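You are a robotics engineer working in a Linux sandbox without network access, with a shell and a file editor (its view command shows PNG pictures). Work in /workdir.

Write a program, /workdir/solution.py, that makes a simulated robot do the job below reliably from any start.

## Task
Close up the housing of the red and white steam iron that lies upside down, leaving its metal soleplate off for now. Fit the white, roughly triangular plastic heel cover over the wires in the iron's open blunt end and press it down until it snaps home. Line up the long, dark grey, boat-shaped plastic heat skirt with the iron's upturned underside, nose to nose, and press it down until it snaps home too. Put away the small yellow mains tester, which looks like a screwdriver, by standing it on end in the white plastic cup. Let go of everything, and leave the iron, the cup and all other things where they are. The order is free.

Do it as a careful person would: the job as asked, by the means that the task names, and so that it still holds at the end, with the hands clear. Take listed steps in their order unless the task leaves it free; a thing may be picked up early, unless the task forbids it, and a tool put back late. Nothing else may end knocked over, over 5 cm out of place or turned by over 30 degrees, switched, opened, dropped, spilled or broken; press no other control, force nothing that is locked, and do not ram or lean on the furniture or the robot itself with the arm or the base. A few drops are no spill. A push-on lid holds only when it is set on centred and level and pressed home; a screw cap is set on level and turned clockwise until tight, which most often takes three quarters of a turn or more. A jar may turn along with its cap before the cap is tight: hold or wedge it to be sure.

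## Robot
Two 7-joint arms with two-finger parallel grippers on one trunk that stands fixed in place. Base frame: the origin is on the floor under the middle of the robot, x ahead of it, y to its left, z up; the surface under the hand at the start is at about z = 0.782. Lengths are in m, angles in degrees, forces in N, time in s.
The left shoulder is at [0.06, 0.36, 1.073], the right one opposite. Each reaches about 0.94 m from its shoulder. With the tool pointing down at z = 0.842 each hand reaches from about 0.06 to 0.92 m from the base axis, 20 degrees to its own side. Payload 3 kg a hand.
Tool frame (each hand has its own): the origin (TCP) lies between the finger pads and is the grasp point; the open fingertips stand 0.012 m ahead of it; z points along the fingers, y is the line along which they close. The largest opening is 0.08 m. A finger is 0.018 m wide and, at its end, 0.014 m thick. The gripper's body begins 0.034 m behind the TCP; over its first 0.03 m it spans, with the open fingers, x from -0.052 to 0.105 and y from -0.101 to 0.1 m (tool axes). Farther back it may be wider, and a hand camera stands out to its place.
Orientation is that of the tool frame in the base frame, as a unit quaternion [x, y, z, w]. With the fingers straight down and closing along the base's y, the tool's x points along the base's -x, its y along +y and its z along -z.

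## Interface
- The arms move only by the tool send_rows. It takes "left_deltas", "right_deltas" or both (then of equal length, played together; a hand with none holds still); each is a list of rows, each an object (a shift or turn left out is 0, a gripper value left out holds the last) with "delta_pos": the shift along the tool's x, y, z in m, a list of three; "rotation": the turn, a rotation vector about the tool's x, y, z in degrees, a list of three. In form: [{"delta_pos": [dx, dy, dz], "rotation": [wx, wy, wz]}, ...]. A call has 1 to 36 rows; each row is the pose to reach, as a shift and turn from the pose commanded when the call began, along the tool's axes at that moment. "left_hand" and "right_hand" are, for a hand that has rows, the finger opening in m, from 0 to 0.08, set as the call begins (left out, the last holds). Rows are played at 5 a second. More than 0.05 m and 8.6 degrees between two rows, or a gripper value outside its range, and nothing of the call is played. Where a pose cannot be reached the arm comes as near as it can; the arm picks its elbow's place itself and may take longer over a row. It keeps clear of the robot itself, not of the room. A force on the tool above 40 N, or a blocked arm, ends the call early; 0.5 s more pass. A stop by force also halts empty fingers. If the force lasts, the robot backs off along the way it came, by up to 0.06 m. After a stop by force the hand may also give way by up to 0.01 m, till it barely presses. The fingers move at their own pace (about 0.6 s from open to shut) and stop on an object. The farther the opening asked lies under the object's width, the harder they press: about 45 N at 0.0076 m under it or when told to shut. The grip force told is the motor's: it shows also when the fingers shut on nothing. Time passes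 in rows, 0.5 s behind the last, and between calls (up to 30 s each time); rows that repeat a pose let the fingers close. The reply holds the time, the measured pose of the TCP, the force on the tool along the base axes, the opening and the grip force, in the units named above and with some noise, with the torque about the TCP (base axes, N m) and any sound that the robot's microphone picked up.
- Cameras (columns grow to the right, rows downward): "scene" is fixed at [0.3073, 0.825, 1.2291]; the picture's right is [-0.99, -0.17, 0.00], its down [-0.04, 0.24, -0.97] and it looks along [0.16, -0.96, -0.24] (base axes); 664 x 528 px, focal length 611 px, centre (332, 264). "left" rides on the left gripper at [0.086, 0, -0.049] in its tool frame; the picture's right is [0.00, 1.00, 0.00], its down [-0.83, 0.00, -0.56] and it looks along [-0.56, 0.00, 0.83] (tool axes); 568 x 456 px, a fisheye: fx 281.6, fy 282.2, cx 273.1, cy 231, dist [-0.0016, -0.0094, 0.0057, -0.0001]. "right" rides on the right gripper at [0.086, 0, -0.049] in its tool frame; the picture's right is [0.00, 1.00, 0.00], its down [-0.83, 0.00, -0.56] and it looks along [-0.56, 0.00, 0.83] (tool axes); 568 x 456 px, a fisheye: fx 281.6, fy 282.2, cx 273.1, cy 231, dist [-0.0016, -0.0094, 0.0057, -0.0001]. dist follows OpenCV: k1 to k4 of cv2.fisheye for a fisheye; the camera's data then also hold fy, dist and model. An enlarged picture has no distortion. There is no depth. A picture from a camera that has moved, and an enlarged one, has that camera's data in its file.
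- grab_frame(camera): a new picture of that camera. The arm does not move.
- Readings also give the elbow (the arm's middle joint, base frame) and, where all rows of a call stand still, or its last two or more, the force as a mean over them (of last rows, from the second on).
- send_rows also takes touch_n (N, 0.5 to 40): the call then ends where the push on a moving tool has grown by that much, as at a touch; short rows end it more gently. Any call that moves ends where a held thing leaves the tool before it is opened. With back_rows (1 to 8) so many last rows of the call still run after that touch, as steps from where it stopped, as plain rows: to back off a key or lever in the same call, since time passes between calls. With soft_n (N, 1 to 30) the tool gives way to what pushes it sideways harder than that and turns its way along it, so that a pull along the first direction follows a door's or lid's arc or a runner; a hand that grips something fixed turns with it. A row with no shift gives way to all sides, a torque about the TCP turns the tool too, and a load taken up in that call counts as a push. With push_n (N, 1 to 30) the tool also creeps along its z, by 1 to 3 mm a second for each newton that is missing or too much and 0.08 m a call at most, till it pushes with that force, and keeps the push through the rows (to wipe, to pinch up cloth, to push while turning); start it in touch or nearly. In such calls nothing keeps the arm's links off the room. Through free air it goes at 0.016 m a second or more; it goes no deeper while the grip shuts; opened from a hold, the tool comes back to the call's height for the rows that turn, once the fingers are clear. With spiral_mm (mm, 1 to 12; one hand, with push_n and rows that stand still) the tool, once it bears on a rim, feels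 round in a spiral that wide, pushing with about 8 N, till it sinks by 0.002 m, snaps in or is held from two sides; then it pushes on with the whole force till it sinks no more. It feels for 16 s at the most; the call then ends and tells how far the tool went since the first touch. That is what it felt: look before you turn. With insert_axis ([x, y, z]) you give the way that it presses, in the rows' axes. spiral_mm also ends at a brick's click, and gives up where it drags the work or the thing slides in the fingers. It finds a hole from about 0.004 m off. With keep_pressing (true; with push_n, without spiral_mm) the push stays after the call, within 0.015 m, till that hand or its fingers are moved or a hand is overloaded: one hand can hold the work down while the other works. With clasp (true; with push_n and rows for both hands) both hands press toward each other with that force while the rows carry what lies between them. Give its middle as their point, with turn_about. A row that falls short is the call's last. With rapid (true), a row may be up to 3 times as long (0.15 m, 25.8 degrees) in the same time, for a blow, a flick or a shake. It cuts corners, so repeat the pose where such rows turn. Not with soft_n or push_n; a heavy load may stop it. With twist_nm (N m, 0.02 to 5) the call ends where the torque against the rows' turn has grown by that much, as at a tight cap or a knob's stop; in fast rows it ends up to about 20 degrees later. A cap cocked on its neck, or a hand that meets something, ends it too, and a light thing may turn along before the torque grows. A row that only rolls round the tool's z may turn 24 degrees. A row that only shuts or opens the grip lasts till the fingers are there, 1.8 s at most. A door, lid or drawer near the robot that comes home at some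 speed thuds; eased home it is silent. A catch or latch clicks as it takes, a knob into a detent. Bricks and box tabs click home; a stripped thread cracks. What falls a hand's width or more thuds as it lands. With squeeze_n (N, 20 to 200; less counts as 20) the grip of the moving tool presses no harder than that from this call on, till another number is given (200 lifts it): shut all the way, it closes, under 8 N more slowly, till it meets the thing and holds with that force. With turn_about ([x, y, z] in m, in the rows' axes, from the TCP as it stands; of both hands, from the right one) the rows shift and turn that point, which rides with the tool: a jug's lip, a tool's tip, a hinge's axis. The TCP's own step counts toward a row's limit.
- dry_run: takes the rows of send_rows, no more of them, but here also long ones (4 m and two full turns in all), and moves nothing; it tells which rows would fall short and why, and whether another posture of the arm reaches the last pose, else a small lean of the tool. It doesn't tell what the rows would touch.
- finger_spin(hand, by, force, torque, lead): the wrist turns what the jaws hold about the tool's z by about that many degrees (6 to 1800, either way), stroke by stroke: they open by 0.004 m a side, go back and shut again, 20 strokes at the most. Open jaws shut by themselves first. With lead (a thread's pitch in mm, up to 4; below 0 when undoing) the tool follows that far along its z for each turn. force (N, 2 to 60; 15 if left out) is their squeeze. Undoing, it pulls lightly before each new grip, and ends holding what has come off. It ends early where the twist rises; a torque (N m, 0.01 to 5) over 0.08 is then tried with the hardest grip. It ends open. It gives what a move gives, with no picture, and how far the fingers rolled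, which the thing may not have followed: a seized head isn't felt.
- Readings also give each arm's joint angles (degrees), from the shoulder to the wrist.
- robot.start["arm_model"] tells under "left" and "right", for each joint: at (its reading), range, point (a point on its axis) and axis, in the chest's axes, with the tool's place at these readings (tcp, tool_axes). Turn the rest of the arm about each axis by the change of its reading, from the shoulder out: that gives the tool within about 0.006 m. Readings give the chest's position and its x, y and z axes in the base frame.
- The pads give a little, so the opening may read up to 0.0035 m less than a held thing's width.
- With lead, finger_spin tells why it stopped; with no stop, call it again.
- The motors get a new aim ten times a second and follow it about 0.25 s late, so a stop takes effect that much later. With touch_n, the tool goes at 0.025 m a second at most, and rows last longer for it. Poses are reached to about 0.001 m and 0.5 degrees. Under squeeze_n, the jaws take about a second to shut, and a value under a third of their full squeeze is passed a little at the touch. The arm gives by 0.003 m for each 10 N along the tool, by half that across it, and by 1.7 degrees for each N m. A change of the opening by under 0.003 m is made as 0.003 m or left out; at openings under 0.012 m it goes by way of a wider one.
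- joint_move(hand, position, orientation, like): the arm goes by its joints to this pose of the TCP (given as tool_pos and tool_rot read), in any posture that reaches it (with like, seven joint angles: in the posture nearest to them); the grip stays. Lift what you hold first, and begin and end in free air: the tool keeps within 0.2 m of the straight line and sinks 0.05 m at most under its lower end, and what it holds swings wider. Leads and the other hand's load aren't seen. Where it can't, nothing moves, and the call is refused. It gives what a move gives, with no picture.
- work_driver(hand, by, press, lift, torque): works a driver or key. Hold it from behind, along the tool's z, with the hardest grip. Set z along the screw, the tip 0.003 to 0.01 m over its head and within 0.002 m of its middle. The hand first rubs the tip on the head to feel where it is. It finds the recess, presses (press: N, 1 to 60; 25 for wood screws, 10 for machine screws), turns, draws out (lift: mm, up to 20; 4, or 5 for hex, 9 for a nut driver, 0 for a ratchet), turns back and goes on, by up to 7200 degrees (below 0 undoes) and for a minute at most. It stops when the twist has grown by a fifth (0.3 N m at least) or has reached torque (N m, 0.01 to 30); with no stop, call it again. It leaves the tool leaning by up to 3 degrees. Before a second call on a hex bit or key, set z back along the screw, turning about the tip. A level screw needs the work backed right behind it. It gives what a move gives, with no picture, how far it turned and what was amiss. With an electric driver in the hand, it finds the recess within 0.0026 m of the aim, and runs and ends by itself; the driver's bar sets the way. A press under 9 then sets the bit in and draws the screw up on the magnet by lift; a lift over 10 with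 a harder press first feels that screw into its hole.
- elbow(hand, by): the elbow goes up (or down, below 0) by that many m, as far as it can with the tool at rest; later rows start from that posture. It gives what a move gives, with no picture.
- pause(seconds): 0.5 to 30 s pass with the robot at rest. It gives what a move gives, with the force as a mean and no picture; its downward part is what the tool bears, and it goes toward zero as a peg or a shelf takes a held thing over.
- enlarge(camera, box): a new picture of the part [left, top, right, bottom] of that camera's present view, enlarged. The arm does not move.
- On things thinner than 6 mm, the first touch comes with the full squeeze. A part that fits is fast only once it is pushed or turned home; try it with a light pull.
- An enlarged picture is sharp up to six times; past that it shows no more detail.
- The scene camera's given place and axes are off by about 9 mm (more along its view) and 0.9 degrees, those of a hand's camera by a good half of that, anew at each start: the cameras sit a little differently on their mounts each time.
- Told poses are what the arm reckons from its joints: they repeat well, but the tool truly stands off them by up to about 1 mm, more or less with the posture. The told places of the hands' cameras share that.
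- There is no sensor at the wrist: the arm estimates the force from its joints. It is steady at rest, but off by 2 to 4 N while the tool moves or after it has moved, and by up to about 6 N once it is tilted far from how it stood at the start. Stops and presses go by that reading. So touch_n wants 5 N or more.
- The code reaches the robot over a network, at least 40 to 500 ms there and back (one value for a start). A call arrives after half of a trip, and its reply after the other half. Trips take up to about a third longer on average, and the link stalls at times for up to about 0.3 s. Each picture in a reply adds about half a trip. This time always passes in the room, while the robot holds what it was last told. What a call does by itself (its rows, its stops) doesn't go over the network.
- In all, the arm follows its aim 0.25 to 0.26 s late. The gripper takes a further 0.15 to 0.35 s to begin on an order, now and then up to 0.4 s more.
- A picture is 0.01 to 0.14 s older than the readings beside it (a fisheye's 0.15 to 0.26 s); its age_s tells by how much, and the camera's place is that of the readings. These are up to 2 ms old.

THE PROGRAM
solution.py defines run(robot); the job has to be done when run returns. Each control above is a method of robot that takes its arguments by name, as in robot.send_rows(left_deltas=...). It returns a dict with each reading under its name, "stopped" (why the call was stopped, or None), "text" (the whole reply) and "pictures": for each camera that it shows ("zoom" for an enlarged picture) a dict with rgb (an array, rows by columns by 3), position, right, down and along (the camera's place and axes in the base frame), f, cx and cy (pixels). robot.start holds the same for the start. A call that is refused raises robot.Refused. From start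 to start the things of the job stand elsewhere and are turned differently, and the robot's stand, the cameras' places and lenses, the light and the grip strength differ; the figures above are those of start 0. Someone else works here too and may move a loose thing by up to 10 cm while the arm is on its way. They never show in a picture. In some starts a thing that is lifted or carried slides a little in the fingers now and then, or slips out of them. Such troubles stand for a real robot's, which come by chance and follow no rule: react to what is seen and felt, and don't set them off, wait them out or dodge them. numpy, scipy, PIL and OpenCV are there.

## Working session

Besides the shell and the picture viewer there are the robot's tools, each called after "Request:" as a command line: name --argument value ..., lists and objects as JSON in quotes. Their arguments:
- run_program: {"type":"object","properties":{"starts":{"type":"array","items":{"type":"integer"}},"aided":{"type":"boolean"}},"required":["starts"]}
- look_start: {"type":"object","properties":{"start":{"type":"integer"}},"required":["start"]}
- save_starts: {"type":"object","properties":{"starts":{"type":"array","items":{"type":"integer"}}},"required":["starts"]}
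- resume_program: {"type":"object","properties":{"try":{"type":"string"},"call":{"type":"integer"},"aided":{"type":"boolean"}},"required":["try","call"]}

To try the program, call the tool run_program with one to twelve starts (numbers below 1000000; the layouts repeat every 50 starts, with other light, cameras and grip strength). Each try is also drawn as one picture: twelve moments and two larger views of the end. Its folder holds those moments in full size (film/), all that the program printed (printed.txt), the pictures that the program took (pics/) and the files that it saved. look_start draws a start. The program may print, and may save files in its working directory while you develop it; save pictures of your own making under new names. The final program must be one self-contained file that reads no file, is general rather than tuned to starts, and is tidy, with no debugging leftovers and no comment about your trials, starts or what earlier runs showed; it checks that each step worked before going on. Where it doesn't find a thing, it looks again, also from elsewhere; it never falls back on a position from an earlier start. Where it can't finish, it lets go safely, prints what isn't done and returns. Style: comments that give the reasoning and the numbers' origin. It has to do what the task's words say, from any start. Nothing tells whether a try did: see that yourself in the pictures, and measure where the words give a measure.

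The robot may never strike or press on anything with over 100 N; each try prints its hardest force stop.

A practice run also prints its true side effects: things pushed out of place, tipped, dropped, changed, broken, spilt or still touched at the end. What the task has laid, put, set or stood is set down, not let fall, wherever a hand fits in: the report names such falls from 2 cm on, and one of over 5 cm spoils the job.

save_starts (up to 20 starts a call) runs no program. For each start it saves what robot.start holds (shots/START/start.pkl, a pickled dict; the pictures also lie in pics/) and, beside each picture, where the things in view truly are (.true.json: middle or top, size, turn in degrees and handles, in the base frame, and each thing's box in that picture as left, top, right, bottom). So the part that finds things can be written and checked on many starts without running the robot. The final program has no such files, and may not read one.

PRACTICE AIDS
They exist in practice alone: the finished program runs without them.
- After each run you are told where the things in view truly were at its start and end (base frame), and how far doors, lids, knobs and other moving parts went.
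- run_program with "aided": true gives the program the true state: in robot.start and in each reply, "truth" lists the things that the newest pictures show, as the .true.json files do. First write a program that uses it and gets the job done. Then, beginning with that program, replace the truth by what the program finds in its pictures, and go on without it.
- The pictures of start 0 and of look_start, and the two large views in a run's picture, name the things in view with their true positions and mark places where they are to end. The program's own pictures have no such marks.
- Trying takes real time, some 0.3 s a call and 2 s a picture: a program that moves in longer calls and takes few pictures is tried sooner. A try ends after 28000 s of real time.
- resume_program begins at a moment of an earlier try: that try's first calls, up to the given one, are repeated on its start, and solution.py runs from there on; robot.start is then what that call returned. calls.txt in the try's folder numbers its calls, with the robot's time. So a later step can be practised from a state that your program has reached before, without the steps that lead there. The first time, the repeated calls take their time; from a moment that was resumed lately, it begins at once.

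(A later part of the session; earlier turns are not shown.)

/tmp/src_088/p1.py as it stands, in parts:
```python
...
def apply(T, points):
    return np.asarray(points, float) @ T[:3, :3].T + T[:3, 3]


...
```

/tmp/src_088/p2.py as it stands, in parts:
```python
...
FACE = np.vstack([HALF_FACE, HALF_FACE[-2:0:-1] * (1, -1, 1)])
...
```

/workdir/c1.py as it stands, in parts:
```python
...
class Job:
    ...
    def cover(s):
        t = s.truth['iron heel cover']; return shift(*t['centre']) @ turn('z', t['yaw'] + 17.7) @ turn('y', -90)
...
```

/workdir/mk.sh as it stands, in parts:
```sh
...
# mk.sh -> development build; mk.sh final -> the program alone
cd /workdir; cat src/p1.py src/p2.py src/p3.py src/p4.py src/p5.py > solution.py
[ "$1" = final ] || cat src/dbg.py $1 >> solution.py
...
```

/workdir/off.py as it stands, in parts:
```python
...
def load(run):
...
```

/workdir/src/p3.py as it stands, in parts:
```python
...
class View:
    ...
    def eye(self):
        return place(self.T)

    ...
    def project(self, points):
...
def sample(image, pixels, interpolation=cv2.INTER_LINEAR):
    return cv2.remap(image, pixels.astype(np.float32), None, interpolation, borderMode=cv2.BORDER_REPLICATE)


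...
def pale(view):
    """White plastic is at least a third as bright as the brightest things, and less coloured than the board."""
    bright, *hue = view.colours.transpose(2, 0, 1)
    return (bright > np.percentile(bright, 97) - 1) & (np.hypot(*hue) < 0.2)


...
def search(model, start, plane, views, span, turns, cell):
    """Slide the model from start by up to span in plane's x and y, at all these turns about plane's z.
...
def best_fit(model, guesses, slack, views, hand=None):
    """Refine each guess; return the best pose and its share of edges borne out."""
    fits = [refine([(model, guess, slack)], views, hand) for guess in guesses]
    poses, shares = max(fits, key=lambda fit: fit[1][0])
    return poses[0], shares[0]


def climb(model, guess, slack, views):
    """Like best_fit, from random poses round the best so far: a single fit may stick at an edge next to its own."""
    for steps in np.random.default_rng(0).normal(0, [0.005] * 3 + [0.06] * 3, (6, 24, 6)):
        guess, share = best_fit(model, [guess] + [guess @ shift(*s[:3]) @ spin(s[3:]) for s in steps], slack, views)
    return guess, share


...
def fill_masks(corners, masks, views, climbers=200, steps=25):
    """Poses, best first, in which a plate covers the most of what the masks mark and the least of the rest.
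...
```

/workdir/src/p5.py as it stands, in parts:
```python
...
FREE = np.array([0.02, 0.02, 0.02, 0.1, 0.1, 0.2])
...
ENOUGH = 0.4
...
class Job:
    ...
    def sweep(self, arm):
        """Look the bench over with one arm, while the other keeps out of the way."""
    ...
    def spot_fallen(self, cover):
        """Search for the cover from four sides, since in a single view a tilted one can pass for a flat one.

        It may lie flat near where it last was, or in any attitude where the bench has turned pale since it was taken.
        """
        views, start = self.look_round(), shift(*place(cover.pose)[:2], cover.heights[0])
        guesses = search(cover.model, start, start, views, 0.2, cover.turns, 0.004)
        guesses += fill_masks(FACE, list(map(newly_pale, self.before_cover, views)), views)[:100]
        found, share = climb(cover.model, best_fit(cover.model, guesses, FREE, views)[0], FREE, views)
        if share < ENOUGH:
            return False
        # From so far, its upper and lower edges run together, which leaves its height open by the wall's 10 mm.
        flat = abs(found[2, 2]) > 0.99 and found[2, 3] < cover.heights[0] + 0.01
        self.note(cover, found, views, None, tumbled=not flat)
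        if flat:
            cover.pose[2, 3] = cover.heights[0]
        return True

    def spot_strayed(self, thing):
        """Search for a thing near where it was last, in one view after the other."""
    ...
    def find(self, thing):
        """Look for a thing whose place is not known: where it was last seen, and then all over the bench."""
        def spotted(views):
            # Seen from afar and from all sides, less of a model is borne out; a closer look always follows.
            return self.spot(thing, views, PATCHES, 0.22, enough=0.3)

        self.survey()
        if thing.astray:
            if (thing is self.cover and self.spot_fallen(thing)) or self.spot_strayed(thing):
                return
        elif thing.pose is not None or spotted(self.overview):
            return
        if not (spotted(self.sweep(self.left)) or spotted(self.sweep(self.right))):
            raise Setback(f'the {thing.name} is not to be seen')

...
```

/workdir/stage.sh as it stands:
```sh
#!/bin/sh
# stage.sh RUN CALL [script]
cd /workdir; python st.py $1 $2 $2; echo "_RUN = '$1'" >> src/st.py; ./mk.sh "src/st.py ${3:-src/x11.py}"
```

```bash
cd /workdir && cat runs/091_start143/trace.txt | cut -c1-200 | head -50; head -30 runs/091_start143/joints.txt | cut -c1-170
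```

```text
  3 298.1 ! ['heard: thud']
 10 309.2 spot_fallen True [ 739.6 -126.5  789.     9.2   -1. ] [-0.13  0.02 -0.99] False [0.38, 0.4, 0.4, 0.4, 0.4, 0.42, 0.42, 0.15, 0.42] 
 10 309.2 SETBACK no hand can get at the heel cover
 19 335.8 spot_fallen False [ 739.6 -126.5  789.     9.2   -1. ] [-0.13  0.02 -0.99] False [0.35, 0.36, 0.36, 0.35, 0.35, 0.36, 0.36] 
 21 345.3 spot heel cover False [ 739.6 -126.5  789.     9.2   -1. ] []
 23 349.2 spot heel cover True [795.8 -39.8 789.1 154.9  -1. ] [0.44, 0.13, 0.44]
 23 349.2 SETBACK no hand can get at the heel cover
 32 368.2 spot_fallen False [795.8 -39.8 789.1 154.9  -1. ] [ 0.  0. -1.] False [0.35, 0.35, 0.35, 0.36, 0.36, 0.36, 0.37] 
 35 384.1 spot heel cover True [971.2 -10.  788.7  74.9  -1. ] [0.4, 0.05, 0.39]
 35 384.1 SETBACK no hand can get at the heel cover
 44 403.6 spot_fallen False [971.2 -10.  788.7  74.9  -1. ] [-0.01 -0.02 -1.  ] False [0.37, 0.37, 0.37, 0.39, 0.39, 0.39, 0.39] 
 47 420.1 spot heel cover False [971.2 -10.  788.7  74.9  -1. ] [0.35]
 49 424.1 spot heel cover True [ 986.7 -164.6  789.7   56.2   -1. ] [0.5, 0.36, 0.51]
 50 424.1 dry left hand would fall short: row 4, 5, 6, 7, 8, 9, 10, 11, 12, 13, 14, 15, 16, 17, 18, 19 (row 4: the arm is stretched; short by 0.019 m and 11.0 degrees; no clear posture reaches the las
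 51 424.1 dry left hand would fall short: row 3, 4, 5, 6, 7, 8, 9, 10, 11, 12, 13, 14, 15, 16 (row 3: the arm is stretched; short by 0.012 m and 3.0 degrees; no clear posture reaches the last pose fro
 53 430.4 dry right hand would fall short: row 8, 9, 10, 11, 12, 13, 14 (row 8: the arm is stretched; short by 0.042 m and 7.0 degrees; no clear posture reaches the last pose from here)
 54 430.4 dry right hand would fall short: row 9, 10, 11, 12, 13, 14, 15, 16 (row 9: the arm is stretched; short by 0.025 m and 5.0 degrees; no clear posture reaches the last pose from here)
 54 430.4 SETBACK no hand can get at the heel cover
 62 445.4 spot_fallen False [ 986.7 -164.6  789.7   56.2   -1. ] [ 0.    0.02 -1.  ] False [0.36, 0.38, 0.38, 0.39, 0.39, 0.38, 0.39] 
 64 454.9 spot heel cover False [ 986.7 -164.6  789.7   56.2   -1. ] [0.38]
 66 458.9 spot heel cover True [ 965.4 -345.8  789.3   42.1   -1. ] [0.5, 0.2, 0.53]
 68 463.4 dry left hand would fall short: row 7, 8, 9, 10, 11, 12, 13 (row 7: the arm is stretched; short by 0.086 m and 2.0 degrees; no clear posture reaches the last pose from here)
 69 463.4 dry left hand would fall short: row 7, 8, 9, 10, 11, 12, 13 (row 7: the arm is stretched; short by 0.086 m and 2.0 degrees; no clear posture reaches the last pose from here)
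 70 463.4 dry left hand would fall short: row 6, 7, 8, 9, 10, 11, 12, 13, 14 (row 6: the arm is stretched; short by 0.025 m and 0.0 degrees; no clear posture reaches the last pose from here)
 71 463.4 dry right hand would fall short: row 14, 15, 16, 17, 18 (row 14: the arm is stretched; short by 0.016 m and 5.0 degrees; no clear posture reaches the last pose from here; it does with the to
 72 463.4 dry right hand would fall short: row 8, 9, 10, 11, 12, 13 (row 8: the arm is stretched; short by 0.042 m and 7.0 degrees; no clear posture reaches the last pose from here)
 73 463.4 dry right hand would fall short: row 10, 11, 12, 13 (row 10: the arm is stretched; short by 0.041 m and 8.0 degrees; no clear posture reaches the last pose from here; it does with the tool t
 74 463.4 dry right hand would fall short: row 11, 12, 13, 14, 15, 16, 17, 18 (row 11: the arm is stretched; short by 0.015 m and 4.0 degrees; no clear posture reaches the last pose from here)
 74 463.4 SETBACK no hand can get at the heel cover
3 right [  -2   40   17   55  -10   87 -108] [ 790.9 -261.2 1119.7] [1.0, -1.2, 0.5] 0.0795 ['spot_fallen', 'look_round', 'fly', 'move', 'send']
5 right [ -2   7  12 102  -2  71 -49] [ 650.1 -261.6 1120.1] [0.7, 1.0, 0.0] 0.0795 ['spot_fallen', 'look_round', 'fly', 'move', 'send']
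7 right [  6   1  17 110  -1  69  24] [ 579.5 -140.  1120. ] [1.4, -1.8, 1.5] 0.0795 ['spot_fallen', 'look_round', 'fly', 'move', 'send']
9 right [18 24 15 79 -6 77 93] [ 650.1  -19.2 1120. ] [0.9, -0.7, 0.3] 0.0795 ['spot_fallen', 'look_round', 'fly', 'move', 'send']
11 right [ -4 -12  -2 120  -1  72 -70] [ 548.9 -418.9 1151.1] [0.3, 0.0, 0.1] 0.0795 ['clear', 'park', 'fly', 'move', 'send']
12 right [   4   38    6   56   -4   86 -111] [ 790.1 -260.9 1120.8] [0.8, -1.0, 0.3] 0.0795 ['spot_fallen', 'look_round', 'fly', 'move', 'send']
14 right [  8   7   1 102   0  71 -50] [ 649.8 -261.5 1120.8] [0.5, -1.8, -0.9] 0.0795 ['spot_fallen', 'look_round', 'fly', 'move', 'send']
16 right [ 17   1   6 110   0  69  23] [ 580.2 -140.2 1119.7] [0.5, -1.2, 0.5] 0.0795 ['spot_fallen', 'look_round', 'fly', 'move', 'send']
18 right [26 24  5 79 -2 78 91] [ 649.8  -18.5 1120.7] [1.0, -0.5, 0.3] 0.0795 ['spot_fallen', 'look_round', 'fly', 'move', 'send']
20 right [12 28 10 79 -5 74 22] [ 720.2 -126.2 1080.6] [0.6, -0.3, 0.9] 0.0795 ['find', 'spot_strayed', 'fly', 'move', 'send']
22 right [ 13  37  19  66 -11  80 -30] [ 720.   -46.4 1079.5] [0.2, 0.0, 0.4] 0.0795 ['find', 'spot_strayed', 'fly', 'move', 'send']
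24 right [-12 -12   5 121   1  71 -72] [ 550.1 -420.2 1149.2] [0.7, -0.9, 0.3] 0.0795 ['clear', 'park', 'fly', 'move', 'send']
25 right [  -2   39   17   56  -11   87 -108] [ 788.9 -260.  1119.1] [0.2, -0.8, 0.3] 0.0795 ['spot_fallen', 'look_round', 'fly', 'move', 'send']
27 right [ -2   7  12 102  -2  70 -50] [ 649.7 -261.9 1120. ] [0.8, -1.1, -0.8] 0.0795 ['spot_fallen', 'look_round', 'fly', 'move', 'send']
29 right [  6   1  17 110   0  69  23] [ 581.1 -140.1 1120.6] [0.5, -1.3, -0.3] 0.0795 ['spot_fallen', 'look_round', 'fly', 'move', 'send']
31 right [18 24 15 80 -6 77 94] [ 648.9  -18.5 1119.8] [0.2, -0.6, 0.8] 0.0795 ['spot_fallen', 'look_round', 'fly', 'move', 'send']
33 right [ -4 -12  -3 120  -1  72 -71] [ 550.8 -419.9 1150.5] [1.1, -0.4, 0.1] 0.0795 ['spot_strayed', 'park', 'fly', 'move', 'send']
34 left [-133  -59  132   34   40   96   22] [ 719.1  -40.6 1080.3] [-0.9, 0.2, 0.5] 0.0795 ['find', 'spot_strayed', 'fly', 'move', 'send']
36 left [-111   33  117  119  -30   79  -47] [ 548.7  420.2 1149.1] [0.0, -0.7, 0.4] 0.0795 ['clear', 'park', 'fly', 'move', 'send']
37 right [   4   38    6   56   -4   86 -110] [ 790.1 -262.  1119.8] [0.0, 0.4, -0.3] 0.0795 ['spot_fallen', 'look_round', 'fly', 'move', 'send']
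39 right [  8   7   1 102   0  71 -51] [ 650.3 -261.5 1119.4] [0.5, -1.0, 0.3] 0.0795 ['spot_fallen', 'look_round', 'fly', 'move', 'send']
41 right [ 17   1   6 110  -1  69  23] [ 580.2 -139.6 1120.4] [0.8, -1.5, 0.5] 0.0795 ['spot_fallen', 'look_round', 'fly', 'move', 'send']
43 right [26 23  5 79 -2 77 91] [ 649.8  -19.  1120.1] [0.4, 0.1, 0.6] 0.0795 ['spot_fallen', 'look_round', 'fly', 'move', 'send']
45 right [  5 -12 -11 120  -2  72 -69] [ 549.5 -420.3 1149.1] [-0.4, -1.6, 0.3] 0.0795 ['spot_strayed', 'park', 'fly', 'move', 'send']
46 left [-126  -55  125   50   42   91   16] [ 720.4   -9.6 1078.9] [-0.8, -1.3, 1.2] 0.0795 ['find', 'spot_strayed', 'fly', 'move', 'send']
48 left [-118  -51  114   68   45   87   64] [ 721.    69.4 1080.3] [0.8, 0.1, 1.5] 0.0795 ['find', 'spot_strayed', 'fly', 'move', 'send']
52 left [-63 -20  50 120  16  74 -84] [ 550.1  420.2 1151.2] [0.4, -0.7, 1.0] 0.0795 ['way_to', 'park', 'fly', 'move', 'send']
55 right [   9   39   -2   55    1   87 -112] [ 790.6 -261.6 1120.2] [-0.6, -1.9, 0.1] 0.0795 ['spot_fallen', 'look_round', 'fly', 'move', 'send']
57 right [ 16   7  -7 103   1  70 -52] [ 649.7 -261.8 1119.3] [1.1, -1.6, 0.6] 0.0795 ['spot_fallen', 'look_round', 'fly', 'move', 'send']
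59 right [ 25   1  -2 109   0  70  23] [ 580.2 -139.7 1120. ] [0.4, -0.7, -0.1] 0.0795 ['spot_fallen', 'look_round', 'fly', 'move', 'send']
```

View /workdir/runs/091_start143/film.png

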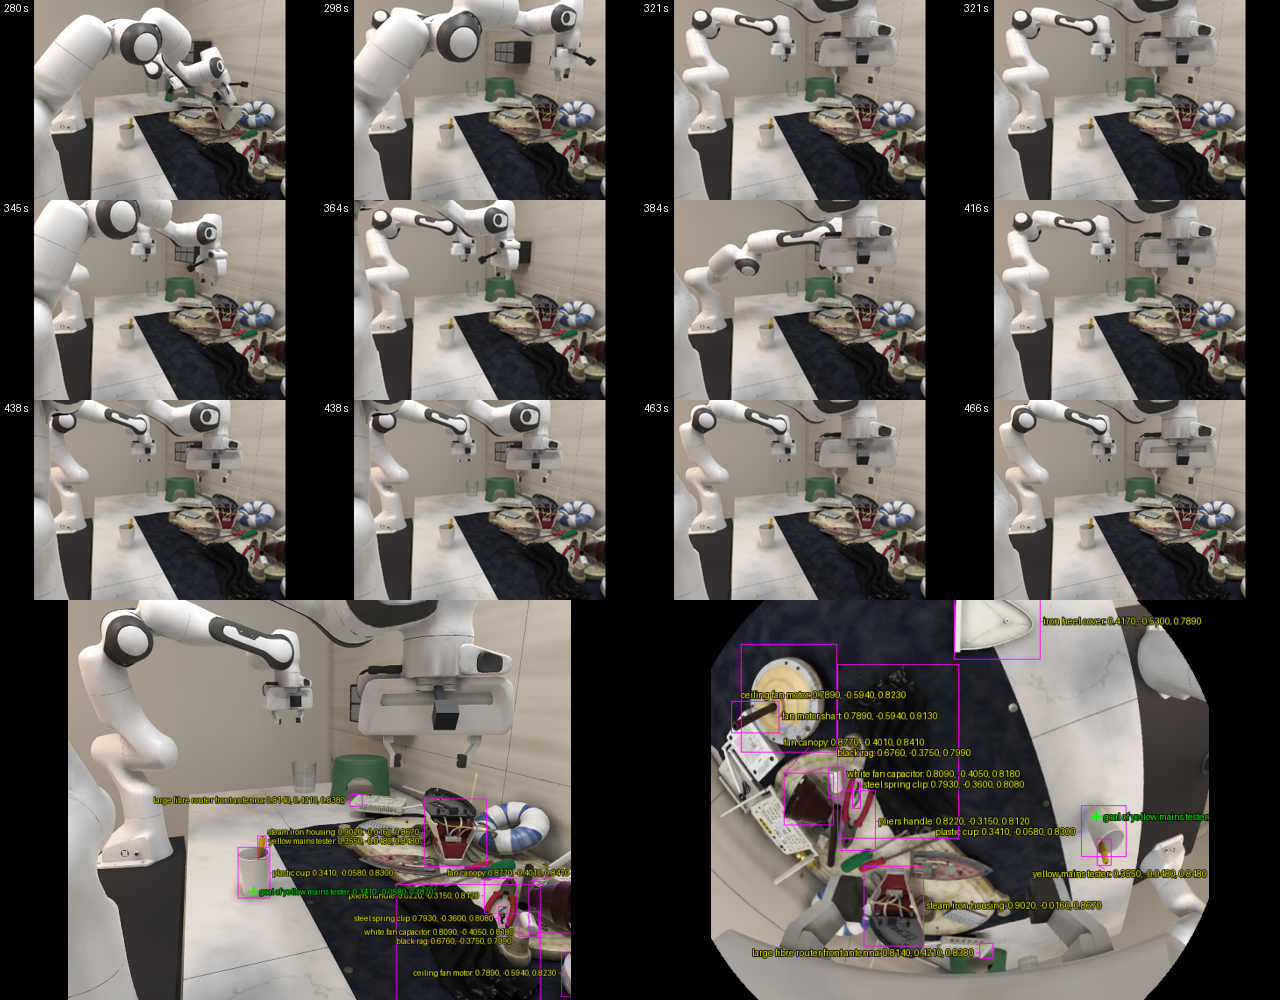

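```bash
cd /workdir && python - <<'E'
s=open('src/p5.py').read()
old=s[s.index("        guesses = search(cover.model, start, start, views, 0.2, cover.turns, 0.004)"):s.index("        # From so far, its upper")]
new='''        masks = list(map(newly_pale, self.before_cover, views))
        guesses = search(cover.model, start, start, views, 0.2, cover.turns, 0.004)
        guesses += fill_masks(FACE, masks, views)[:100]
        found, share = climb(cover.model, best_fit(cover.model, guesses, FREE, views)[0], FREE, views)
        # Clutter bears out up to 0.45 of so free a fit, but it has not turned pale.
        core = apply(found, cover.core)[None]
        turned_pale = any(sample(mask, view.project(core)).mean() > 0.5 for mask, view in zip(masks, views))
        if share < (ENOUGH if turned_pale else 0.5):
            return False
'''
s=s.replace(old,new)
s=s.replace('''            if (thing is self.cover and self.spot_fallen(thing)) or self.spot_strayed(thing):
''','''            if self.spot_fallen(thing) if thing is self.cover else self.spot_strayed(thing):
''')
s=s.replace('''        if not (spotted(self.sweep(self.left)) or spotted(self.sweep(self.right))):
''','''        if not spotted(self.sweep(self.left) + self.sweep(self.right)):
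''')
open('src/p5.py','w').write(s)
E
./stage.sh 088_start143 121
```

```text
1508 solution.py
```

Request:
resume_program --try "088_start143" --call 121

```text
start 143: the program ran to its end; ended at 495 s after 126 calls; force stops 0; side effects: none; picture: runs/092_start143/film.png
truly, at the start (base frame, m): steam iron housing middle [0.901, -0.016, 0.867], turned 66.0 degrees; yellow mains tester middle [0.486, -0.08, 0.788], turned -90.0 degrees; plastic cup middle [0.341, -0.058, 0.83], turned -125.0 degrees; black rag middle [0.676, -0.375, 0.799], its own corners [[0.662, -0.21, 0.785], [0.586, -0.525, 0.785], [0.706, -0.524, 0.785], [0.779, -0.232, 0.809]], 56% lying open; iron heel cover middle [0.541, 0.149, 0.789], turned -56.0 degrees; steel spring clip middle [0.793, -0.36, 0.808], turned -148.0 degrees; white fan capacitor middle [0.809, -0.405, 0.818], turned -36.0 degrees; pliers handle middle [0.822, -0.315, 0.812], turned to 0.0 degrees (shut 0.0, open 32.0); fan motor shaft middle [0.789, -0.594, 0.913], turned to -0.0 degrees (shut 0.0, open 360.0); red pliers middle [0.837, -0.327, 0.813], turned 38.0 degrees; fan canopy middle [0.877, -0.401, 0.841], turned -162.0 degrees; red steam seal middle [0.733, 0.112, 0.809], turned -90.0 degrees; bit case lid middle [0.779, 0.15, 0.819], turned to -0.0 degrees (shut 0.0, open 165.0); iron soleplate middle [0.713, -0.085, 0.815], turned 147.0 degrees; screwdriver bit case middle [0.776, 0.158, 0.81], turned -63.0 degrees; large fibre router front antenna middle [0.814, 0.421, 0.838], turned to 4.4 degrees (shut 4.0, open 95.0)
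truly, at the end (base frame, m): steam iron housing middle [0.902, -0.016, 0.867], turned 66.0 degrees; yellow mains tester middle [0.355, -0.049, 0.848], turned 58.0 degrees; plastic cup middle [0.34, -0.058, 0.83], turned -125.0 degrees; black rag middle [0.676, -0.375, 0.799], its own corners [[0.662, -0.21, 0.785], [0.586, -0.525, 0.785], [0.706, -0.524, 0.785], [0.779, -0.232, 0.809]], 56% lying open; fan motor shaft middle [0.789, -0.594, 0.913], turned to -0.0 degrees (shut 0.0, open 360.0); large fibre router front antenna middle [0.814, 0.421, 0.838], turned to 4.4 degrees (shut 4.0, open 95.0); white fan capacitor middle [0.809, -0.405, 0.818], turned -36.0 degrees; steel spring clip middle [0.793, -0.36, 0.808], turned -148.0 degrees; small screw middle [0.776, -0.277, 0.809], turned -140.0 degrees; ceiling fan motor middle [0.789, -0.594, 0.823], turned -90.0 degrees; pliers handle middle [0.822, -0.315, 0.812], turned to 0.0 degrees (shut 0.0, open 32.0); small screw middle [0.838, -0.414, 0.809], turned -170.0 degrees; fan canopy middle [0.877, -0.401, 0.841], turned -162.0 degrees
truly, parts that move: pliers handle turns from 0 (shut) to 32 (open) degrees: 0 at the start, 0 to 0 on the way, 0 at the end; fan motor shaft turns from 0 (shut) to 360 (open) degrees: -0 at the start, -0 to -0 on the way, -0 at the end; bit case lid turns from 0 (shut) to 165 (open) degrees: -0 at the start, -0 to -0 on the way, -0 at the end; large fibre router front antenna turns from 4 (shut) to 95 (open) degrees: 4.4 at the start, 4.4 to 4.4 on the way, 4.4 at the end; skirt's neutral contact slides from 0 (shut) to 2 (open) mm: -0 at the start, -0 to -0 on the way, -0 at the end; skirt's live contact slides from 0 (shut) to 2 (open) mm: -0 at the start, -0 to -0 on the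 way, -0 at the end; brass terminal screw turns from 0 (shut) to 1080 (open) degrees: 360 at the start, 360 to 360 on the way, 360 at the end; old switch rocker turns from -9 (shut) to 9 (open) degrees: -9 at the start, -9 to -9 on the way, -9 at the end
Setback: the right arm was stopped in row 4 (right hand): the arm was blocked (forearm on something outside); the commanded pose is now the measured one.
Setback: the heel cover slipped out of the right hand.
done True
```

```bash
cd /workdir && cat runs/092_start143/trace.txt | cut -c1-200 | head -60; head -40 runs/092_start143/joints.txt | cut -c1-170
```

```text
 16 314.0 spot_fallen True [ 932.9 -235.5  840.6 -168.4    1. ] [-0.02 -0.13  0.99] True [0.63, 0.63, 0.63, 0.63, 0.63, 0.63, 0.63, 0.64] 
 18 325.9 dry left hand would fall short: row 10, 11, 12, 13, 14, 15, 16, 17, 18, 19, 20 (row 10: the arm is stretched; short by 0.019 m and 3.0 degrees; no clear posture reaches the last pose from he
 19 325.9 dry left hand would fall short: row 9, 10, 11, 12, 13, 14, 15, 16, 17, 18 (row 9: the arm is stretched; short by 0.054 m and 7.0 degrees; no clear posture reaches the last pose from here)
 20 325.9 dry left hand would fall short: row 6, 7, 8, 9, 10, 11, 12 (row 6: the arm is stretched; short by 0.068 m and 4.0 degrees; no clear posture reaches the last pose from here)
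 21 325.9 dry left hand would fall short: row 6, 7, 8, 9, 10, 11, 12, 13 (row 6: the arm is stretched; short by 0.04 m and 3.0 degrees; no clear posture reaches the last pose from here)
 22 325.9 dry left hand would fall short: row 6, 7, 8, 9, 10, 11, 12 (row 6: the arm is stretched; short by 0.093 m and 2.0 degrees; no clear posture reaches the last pose from here)
 23 325.9 dry left hand would fall short: row 9, 10, 11, 12, 13, 14, 15, 16, 17, 18, 19, 20 (row 9: the arm is stretched; short by 0.007 m and 1.0 degrees; no clear posture reaches the last pose from 
 24 325.9 dry left hand would fall short: row 8, 9, 10, 11, 12, 13, 14, 15, 16, 17, 18 (row 8: the arm is stretched; short by 0.03 m and 4.0 degrees; no clear posture reaches the last pose from here)
 25 325.9 dry left hand would fall short: row 7, 8, 9, 10, 11, 12, 13 (row 7: the arm is stretched; short by 0.092 m and 8.0 degrees; no clear posture reaches the last pose from here)
 26 325.9 dry left hand would fall short: row 6, 7, 8, 9, 10, 11, 12 (row 6: the arm is stretched; short by 0.07 m and 1.0 degrees; no clear posture reaches the last pose from here)
 27 325.9 dry right hand would fall short: row 11, 12, 13, 14, 15, 16, 17 (row 11: the arm is stretched; short by 0.006 m and 1.0 degrees; no clear posture reaches the last pose from here)
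 28 325.9 dry right hand would fall short: row 12, 13, 14, 15, 16, 17, 18, 19 (row 12: the arm is stretched; short by 0.027 m and 7.0 degrees; no clear posture reaches the last pose from here)
 29 325.9 dry right hand would fall short: row 5, 6, 7, 8, 9 (row 5: the arm is stretched; short by 0.081 m and 6.0 degrees; no clear posture reaches the last pose from here)
 30 325.9 dry right hand would fall short: row 6, 7, 8, 9 (row 6: the arm is stretched; short by 0.049 m and 5.0 degrees; no clear posture reaches the last pose from here; it does with the tool turned
 31 325.9 dry right hand would fall short: row 8, 9, 10, 11, 12, 13 (row 8: the arm is stretched; short by 0.009 m and 2.0 degrees; no clear posture reaches the last pose from here)
 32 325.9 dry right hand would fall short: row 7, 8, 9, 10, 11, 12 (row 7: the arm is stretched; short by 0.034 m and 5.0 degrees; no clear posture reaches the last pose from here)
 33 325.9 dry right hand would fall short: row 13, 14, 15, 16, 17, 18, 19, 20, 21, 22 (row 13: the arm is stretched; short by 0.016 m and 4.0 degrees; no clear posture reaches the last pose from here)
 34 325.9 dry right hand would fall short: row 5, 6, 7, 8, 9 (row 5: the arm is stretched; short by 0.073 m and 6.0 degrees; no clear posture reaches the last pose from here)
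 35 325.9 dry right hand would fall short: row 6, 7, 8, 9 (row 6: the arm is stretched; short by 0.042 m and 4.0 degrees; no clear posture reaches the last pose from here; it does with the tool turned
 36 325.9 dry right hand would fall short: row 11, 12, 13, 14, 15, 16, 17, 18 (row 11: the arm is stretched; short by 0.03 m and 8.0 degrees; no clear posture reaches the last pose from here)
 37 325.9 dry right hand would fall short: row 10, 11, 12, 13, 14, 15, 16, 17, 18, 19 (row 10: the arm is stretched; short by 0.009 m and 2.0 degrees; no clear posture reaches the last pose from here)
 38 325.9 dry right hand would fall short: row 8, 9, 10, 11, 12 (row 8: the arm is stretched; short by 0.036 m and 5.0 degrees; no clear posture reaches the last pose from here)
 39 325.9 dry right hand would fall short: row 13, 14, 15, 16, 17, 18, 19, 20, 21, 22 (row 13: the arm is stretched; short by 0.01 m and 3.0 degrees; no clear posture reaches the last pose from here)
 40 325.9 dry left hand would fall short: row 10, 11, 12, 13, 14, 15, 16, 17, 18, 19 (row 10: the arm is stretched; short by 0.01 m and 1.0 degrees; no clear posture reaches the last pose from here)
 41 325.9 dry left hand would fall short: row 8, 9, 10, 11, 12, 13, 14 (row 8: the arm is stretched; short by 0.054 m and 6.0 degrees; no clear posture reaches the last pose from here)
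 42 325.9 dry left hand would fall short: row 5, 6, 7, 8, 9, 10, 11, 12 (row 5: the arm is stretched; short by 0.026 m and 2.0 degrees; no clear posture reaches the last pose from here)
 43 325.9 dry left hand would fall short: row 5, 6, 7, 8, 9, 10, 11, 12, 13 (row 5: the arm is stretched; short by 0.005 m and 0.0 degrees; no clear posture reaches the last pose from here)
 44 325.9 dry left hand would fall short: row 5, 6, 7, 8, 9, 10, 11, 12 (row 5: the arm is stretched; short by 0.011 m and 1.0 degrees; no clear posture reaches the last pose from here)
 45 325.9 dry left hand would fall short: row 11, 12, 13, 14, 15, 16, 17, 18, 19, 20, 21, 22 (row 11: the arm is stretched; short by 0.031 m and 6.0 degrees; no clear posture reaches the last pose fro
 46 325.9 dry right hand would fall short: row 15, 16, 17, 18, 19 (row 15: the arm is stretched; short by 0.021 m and 5.0 degrees; no clear posture reaches the last pose from here)
 47 325.9 dry right hand would fall short: row 7, 8, 9, 10, 11, 12, 13, 14 (row 7: the arm is stretched; short by 0.007 m and 1.0 degrees; no clear posture reaches the last pose from here)
 48 325.9 dry right hand would fall short: row 6, 7, 8, 9, 10, 11, 12, 13 (row 6: the arm is stretched; short by 0.011 m and 2.0 degrees; no clear posture reaches the last pose from here)
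 49 325.9 dry right hand would fall short: row 9, 10, 11, 12, 13, 14, 15, 16 (row 9: the arm is stretched; short by 0.007 m and 2.0 degrees; no clear posture reaches the last pose from here)
 50 325.9 dry right hand would fall short: row 10, 11, 12, 13, 14, 15, 16 (row 10: the arm is stretched; short by 0.014 m and 3.0 degrees; no clear posture reaches the last pose from here)
 51 325.9 dry right hand would fall short: row 5, 6, 7, 8, 9, 10 (row 5: the arm is stretched; short by 0.021 m and 2.0 degrees; no clear posture reaches the last pose from here)
 52 325.9 dry right hand would fall short: row 7, 8, 9, 10 (row 7: the arm is stretched; short by 0.056 m and 7.0 degrees; no clear posture reaches the last pose from here; it does with the tool turne
 53 325.9 dry left hand would fall short: row 5, 6, 7, 8, 9, 10, 11, 12 (row 5: the arm is stretched; short by 0.025 m and 1.0 degrees; no clear posture reaches the last pose from here)
 54 325.9 dry right hand would fall short: row 13, 14, 15, 16, 17, 18, 19, 20, 21, 22 (row 13: the arm is stretched; short by 0.025 m and 7.0 degrees; no clear posture reaches the last pose from here)
 55 325.9 dry left hand would fall short: row 12, 13, 14, 15, 16, 17, 18, 19, 20 (row 12: the arm is stretched; short by 0.025 m and 4.0 degrees; no clear posture reaches the last pose from here)
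 56 325.9 dry left hand would fall short: row 6, 7, 8, 9, 10, 11, 12, 13, 14 (row 6: the arm is stretched; short by 0.069 m and 7.0 degrees; no clear posture reaches the last pose from here)
 57 325.9 dry left hand would fall short: row 5, 6, 7, 8, 9, 10, 11, 12, 13, 14 (row 5: the arm is stretched; short by 0.004 m and 0.0 degrees; no clear posture reaches the last pose from here)
 58 325.9 dry left hand would fall short: row 5, 6, 7, 8, 9, 10, 11, 12 (row 5: the arm is stretched; short by 0.053 m and 4.0 degrees; no clear posture reaches the last pose from here)
 59 325.9 way_to right [37] -0.7
 65 356.3 close_on right heel cover 0.0067 [37]
 68 364.0 ! ['stopped in row 4 (right hand): the arm was blocked (forearm on something outside); the commanded pose is now the measured one']
 68 364.0 SETBACK the right arm was stopped in row 4 (right hand): the arm was blocked (forearm on something outside); the commanded pose is now the measured one
 69 364.0 dry right hand would fall short: row 15, 16, 17, 18, 19 (row 15: the arm is stretched; short by 0.006 m and 5.0 degrees; no clear posture reaches the last pose from here)
 71 366.6 ! ['heard: thud', 'stopped in row 6 (right hand): the held thing left the tool; the commanded pose is now the measured one']
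 71 366.6 SETBACK the heel cover slipped out of the right hand
 81 388.7 spot_fallen True [ 536.7  154.7  789.  -161.7    1. ] [0.   0.03 1.  ] False [0.64, 0.62, 0.63, 0.65, 0.65, 0.65, 0.65, 0.65, 0.51] 
 83 401.2 way_to left [2] -1.0
 85 405.7 track heel cover [ 536.1  151.2  788.4 -161.2    1. ] [0.78, 0.46]
 87 408.0 track heel cover [ 537.6  148.6  788.9 -161.1    1. ] [0.84, 0.63]
 89 415.0 close_on left heel cover 0.004 [2]
 94 430.2 see_in_hand left heel cover [ 2.9 -0.6 -5.4  4.3 -9.4 -0.2] [0.87, 0.65]
 96 436.8 close_on right heel cover 0.0143 [1]
102 451.2 see_in_hand right heel cover [-0.8 -0.5 -0.3 -0.   0.1 -0. ] [0.73]
104 456.4 track iron [895.9 -14.5 866.8  65.6   1. ] [0.84]
107 460.1 track iron [896.4 -14.3 867.4  65.8   1. ] [0.73]
107 460.1 hold [ 4.6 -0.4 -0.4 -0.   0.1 -0. ] [0.66]
3 right [   6   45   16   76  -39   47 -117] [ 829.9 -153.1  951.2] [2.4, -1.5, 0.4] 0.03 ['_run_module_as_main', '_run_code', '<module>', 'run', 'set_fingers']
4 right [   6   45   16   76  -39   47 -117] [ 829.9 -153.1  951.2] [2.4, -1.5, 0.4] 0.03 ['_run_code', '<module>', 'run', 'move', 'send']
5 left [-34  34  53 117 -10   6 -29] [ 731.1  146.5 1001.2] [-1.2, -1.8, 1.8] 0.022 ['succeeds', '<lambda>', 'clear', 'nudge', 'send']
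6 left [-116   28  120  119  -25   77  -51] [ 549.6  419.6 1150. ] [0.4, -0.4, -0.1] 0.022 ['clear', 'park', 'fly', 'move', 'send']
7 right [   5   41   17   78  -38   48 -117] [ 818.5 -148.3  979. ] [0.5, -1.5, 0.4] 0.03 ['succeeds', '<lambda>', 'clear', 'nudge', 'send']
8 right [-17 -12   9 121   2  71 -72] [ 549.6 -419.7 1148.9] [0.9, -0.9, 0.4] 0.03 ['clear', 'park', 'fly', 'move', 'send']
9 right [  -2   40   17   55  -11   87 -108] [ 789.6 -261.5 1118.2] [1.4, -0.5, 0.3] 0.0795 ['spot_fallen', 'look_round', 'fly', 'move', 'send']
11 right [ -2   7  13 102  -2  70 -49] [ 650.1 -261.3 1120.1] [0.8, -0.1, -0.5] 0.0795 ['spot_fallen', 'look_round', 'fly', 'move', 'send']
13 right [  6   1  17 110   0  70  23] [ 579.5 -140.1 1120.2] [0.1, -0.7, -0.1] 0.0795 ['spot_fallen', 'look_round', 'fly', 'move', 'send']
15 right [18 24 15 80 -6 77 93] [ 649.7  -18.7 1119.7] [0.9, -1.4, 0.9] 0.0795 ['spot_fallen', 'look_round', 'fly', 'move', 'send']
17 right [ -4 -12  -3 120   0  72 -71] [ 549.1 -420.  1150.3] [0.2, -0.6, 0.4] 0.0795 ['way_to', 'park', 'fly', 'move', 'send']
60 right [  -1   63   10   51  -10   22 -170] [ 968.1 -282.4  983.8] [2.1, -2.4, -0.4] 0.0222 ['fit_cover', 'pick', 'approach', 'move', 'send']
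62 right [   0   74   10   45  -11   16 -170] [ 967.5 -281.   885.4] [2.0, -1.6, 0.4] 0.0222 ['fit_cover', 'pick', 'approach', 'move', 'send']
64 right [   1   84   11   32  -11   19 -171] [ 969.3 -281.8  846. ] [0.6, -1.6, 2.9] 0.0222 ['succeeds', 'fit_cover', 'pick', 'move', 'send']
65 right [   1   85   11   32  -11   19 -171] [ 969.3 -281.8  845. ] [0.7, -2.0, -0.2] 0.0067 ['fit_cover', 'pick', 'g', 'close_on', 'set_fingers']
67 right [  84   38  -48  114  -36    1 -103] [584.9 110.3 933.5] [1.7, -1.6, -0.5] 0.0067 ['convey', '_ca', 'carry', 'move', 'send']
68 right [ 84  49 -49 112 -34  -6 -97] [586.2 112.6 866.7] [1.9, -1.3, -1.1] 0.0067 ['put_back', '_ca', 'carry', 'move', 'send']
71 right [  81   41  -43  108  -36    5 -102] [586.1 147.8 927.2] [0.8, -1.6, 1.2] 0.0 ['convey', '_ca', 'carry', 'move', 'send']
72 right [  86   36  -46  112  -38    6 -100] [565.1 143.5 947.6] [1.4, -0.6, 0.2] 0.0 ['succeeds', '<lambda>', 'clear', 'nudge', 'send']
73 right [ 56 -23 -55 120 -20  75 -55] [ 549.6 -419.5 1151.9] [0.7, -0.6, 0.4] 0.0 ['clear', 'park', 'fly', 'move', 'send']
74 right [  32   45  -45   55   30   90 -124] [ 789.7 -261.3 1118.6] [0.8, -0.7, 1.0] 0.0795 ['spot_fallen', 'look_round', 'fly', 'move', 'send']
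76 right [ 75  21 -74 102  21  74 -64] [ 650.2 -261.6 1119.6] [0.8, -1.0, 0.3] 0.0795 ['spot_fallen', 'look_round', 'fly', 'move', 'send']
78 right [104  30 -94 108  32  76   1] [ 579.9 -139.5 1120.6] [0.6, -1.5, -0.9] 0.0795 ['spot_fallen', 'look_round', 'fly', 'move', 'send']
80 right [ 79  49 -78  77  47  90  66] [ 649.8  -18.9 1118.9] [0.3, -1.1, 0.1] 0.0795 ['spot_fallen', 'look_round', 'fly', 'move', 'send']
82 right [ 115   20 -129  120   16   74  -84] [ 549.6 -420.1 1150. ] [0.5, -1.1, 1.0] 0.0795 ['way_to', 'park', 'fly', 'move', 'send']
84 left [-68  24  87 139 -33  44 -97] [510.3 185.9 935.2] [0.2, -0.8, 1.3] 0.022 ['fit_cover', 'pick', 'approach', 'move', 'send']
86 left [-42  30  58 138 -47  34 -88] [510.6 181.4 835. ] [-0.4, 0.0, -0.2] 0.022 ['fit_cover', 'pick', 'approach', 'move', 'send']
88 left [-35  35  50 135 -53  31 -84] [511.9 179.1 797.4] [-0.4, -0.2, 1.7] 0.022 ['succeeds', 'fit_cover', 'pick', 'move', 'send']
89 left [-35  35  50 135 -53  31 -84] [511.9 179.1 797.8] [-0.6, -0.2, 2.0] 0.004 ['fit_cover', 'pick', 'g', 'close_on', 'set_fingers']
90 left [-28  42  50 115  45  47  58] [587.4  50.4 903.4] [-0.3, 0.3, 1.8] 0.0035 ['convey', '_ca', 'carry', 'move', 'send']
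91 left [-27  45  47 111  51  53  84] [594.5  47.9 900. ] [-0.2, 0.7, 2.2] 0.0035 ['convey', '_ca', 'carry', 'move', 'send']
92 right [ 135   -3  -99  127    3   31 -130] [ 545.6   -8.9 1061.2] [0.2, -1.7, 0.5] 0.0295 ['fit_cover', 'hand_over', 'fly', 'move', 'send']
95 right [ 159  -22 -126  129  -26   13 -104] [562.3   4.1 969.8] [0.6, -1.9, -0.1] 0.0295 ['succeeds', 'fit_cover', 'hand_over', 'move', 'send']
96 right [ 159  -22 -126  129  -26   13 -104] [562.3   4.1 969.8] [0.6, -2.0, -0.4] 0.0143 ['fit_cover', 'hand_over', 'g', 'close_on', 'set_fingers']
97 left [-27  45  47 111  51  53  84] [594.7  48.2 900.5] [-0.8, 0.6, 3.1] 0.0215 ['succeeds', 'fit_cover', 'hand_over', 'release', 'set_fingers']
98 left [-35  40  44 108  47  67  86] [624.7 157.3 941.8] [0.0, -0.4, 1.7] 0.0215 ['fit_cover', 'hand_over', 'release', 'nudge', 'send']
99 right [ 155  -13 -118  126  -50   46  -86] [552.2 -64.1 988.9] [1.7, -1.2, -0.1] 0.0143 ['offer_cover', '_ca', 'carry', 'move', 'send']
100 left [-45  51  72 105  -3  58 -92] [626.8  93.5 999.6] [-0.5, -0.8, 0.5] 0.0215 ['offer_cover', 'watch', 'fly', 'move', 'send']
103 left [-25  35  45 114   0   3 -36] [743.3 130.7 979.4] [-1.4, -0.5, 2.6] 0.0215 ['watch_iron', 'watch', 'fly', 'move', 'send']
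105 right [ 161  -55 -125   77  -71   61 -107] [ 822.9 -166.2  970.4] [1.6, -0.6, 1.8] 0.0143 ['offer_cover', '_ca', 'carry', 'move', 'send']
```

View /workdir/runs/092_start143/film.png

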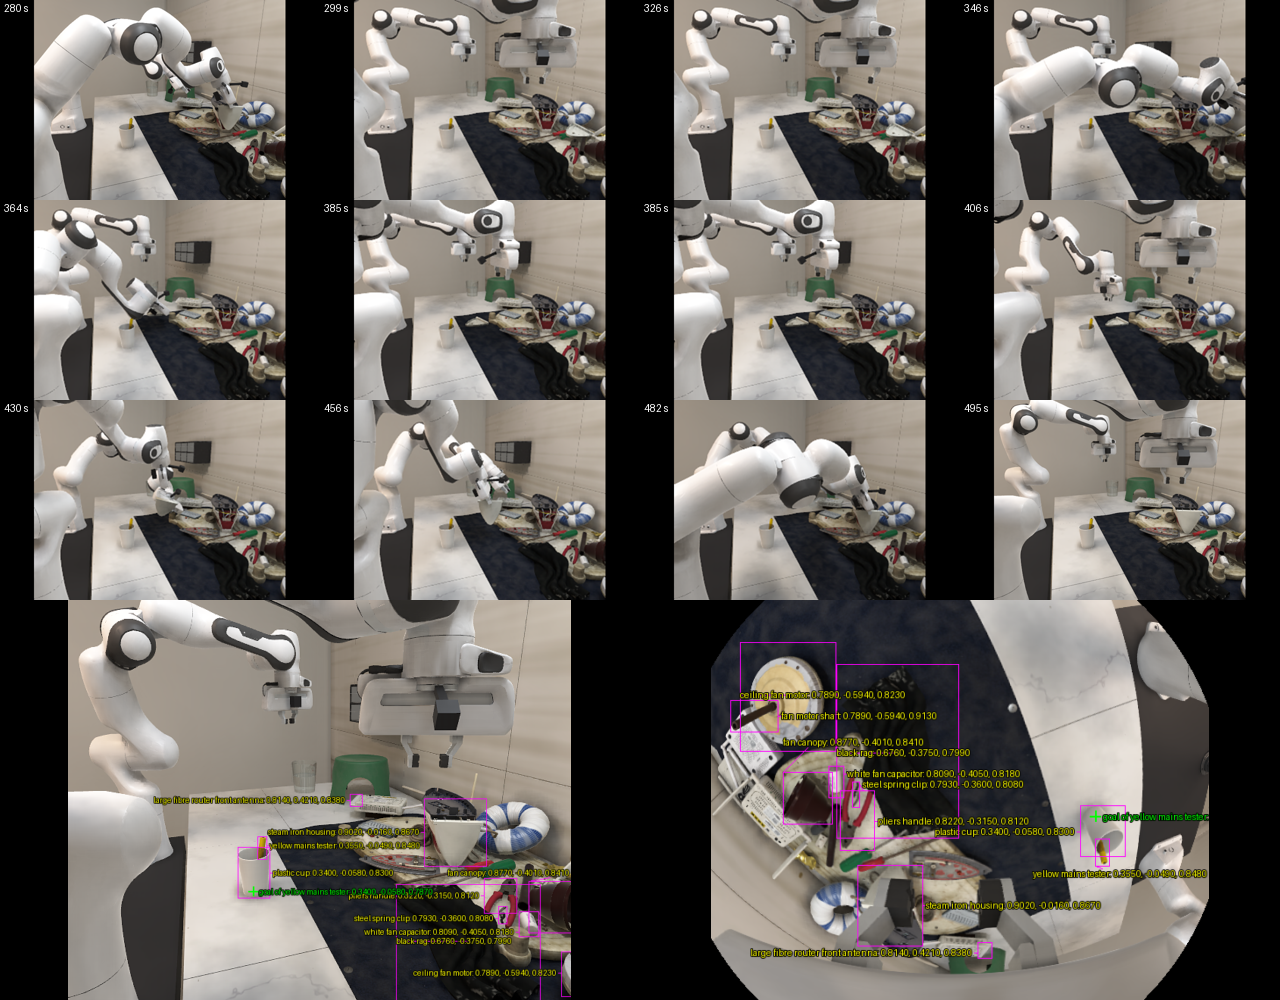

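```bash
cd /workdir && ls shots | head -3; cat > /tmp/fk.py <<'E'
import pickle,glob,numpy as np
from scipy.spatial.transform import Rotation as Ro
np.set_printoptions(suppress=True,precision=3,linewidth=200)
S=pickle.load(open(sorted(glob.glob('/workdir/shots/*/start.pkl'))[0],'rb'))
def fk(side,q):
    m=S['arm_model'][side]; J=m['joints'] if 'joints' in m else None
    R=np.eye(3); t=np.zeros(3); out=[]
    for j,a in zip(J,q):
        p=R@np.array(j['point'])+t; ax=R@np.array(j['axis']); out.append((p+(0,0,1.073),ax))
        Q=Ro.from_rotvec(ax*np.radians(a-j['at'])).as_matrix(); R=Q@R; t=Q@(t-p)+p
    return out,R@np.array(m['tcp'])+t+(0,0,1.073),R@np.array(m['tool_axes']).T
if __name__=='__main__':
    print(S['arm_model']['right'].keys())
    o,tcp,A=fk('right',[84,49,-49,112,-34,-6,-97])
    for p,a in o: print(p,a,'tool',(p-tcp)@A)
    print(tcp,A[:,2]); print('tester top in tool',(np.array([0.372,-0.040,0.912])-tcp)@A)
E
python /tmp/fk.py
```

```text
0
1
10
dict_keys(['at', 'range', 'point', 'axis', 'slides', 'tcp', 'tool_axes'])Traceback (most recent call last):
  File "/tmp/fk.py", line 14, in <module>
    o,tcp,A=fk('right',[84,49,-49,112,-34,-6,-97])
            ~~^^^^^^^^^^^^^^^^^^^^^^^^^^^^^^^^^^^^
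  File "/tmp/fk.py", line 8, in fk
    for j,a in zip(J,q):
               ~~~^^^^^
TypeError: 'NoneType' object is not iterable
```

```bash
cd /workdir && sed -i "s/J=m\['joints'\] if 'joints' in m else None/J=[dict(at=a,point=p,axis=x) for a,p,x in zip(m['at'],m['point'],m['axis'])]/" /tmp/fk.py && python /tmp/fk.py
```

```text
dict_keys(['at', 'range', 'point', 'axis', 'slides', 'tcp', 'tool_axes'])
[ 0.06  -0.36   1.073] [0. 0. 1.] tool [-0.273  0.357 -0.582]
[ 0.06  -0.36   1.073] [-0.995  0.105  0.   ] tool [-0.273  0.357 -0.582]
[ 0.085 -0.123  1.28 ] [0.079 0.751 0.656] tool [-0.079  0.125 -0.675]
[ 0.151 -0.094  1.239] [-0.601  0.561 -0.57 ] tool [-0.06   0.109 -0.596]
[ 0.453 -0.009  1.004] [ 0.708  0.043 -0.705] tool [-0.011  0.087 -0.207]
[ 0.453 -0.009  1.004] [-0.706  0.003 -0.709] tool [-0.011  0.087 -0.207]
[0.519 0.093 0.938] [ 0.701  0.147 -0.698] tool [-0.   0.  -0.1]
[0.589 0.108 0.869] [ 0.701  0.147 -0.698]
tester top in tool [-0.136  0.104 -0.204]
```

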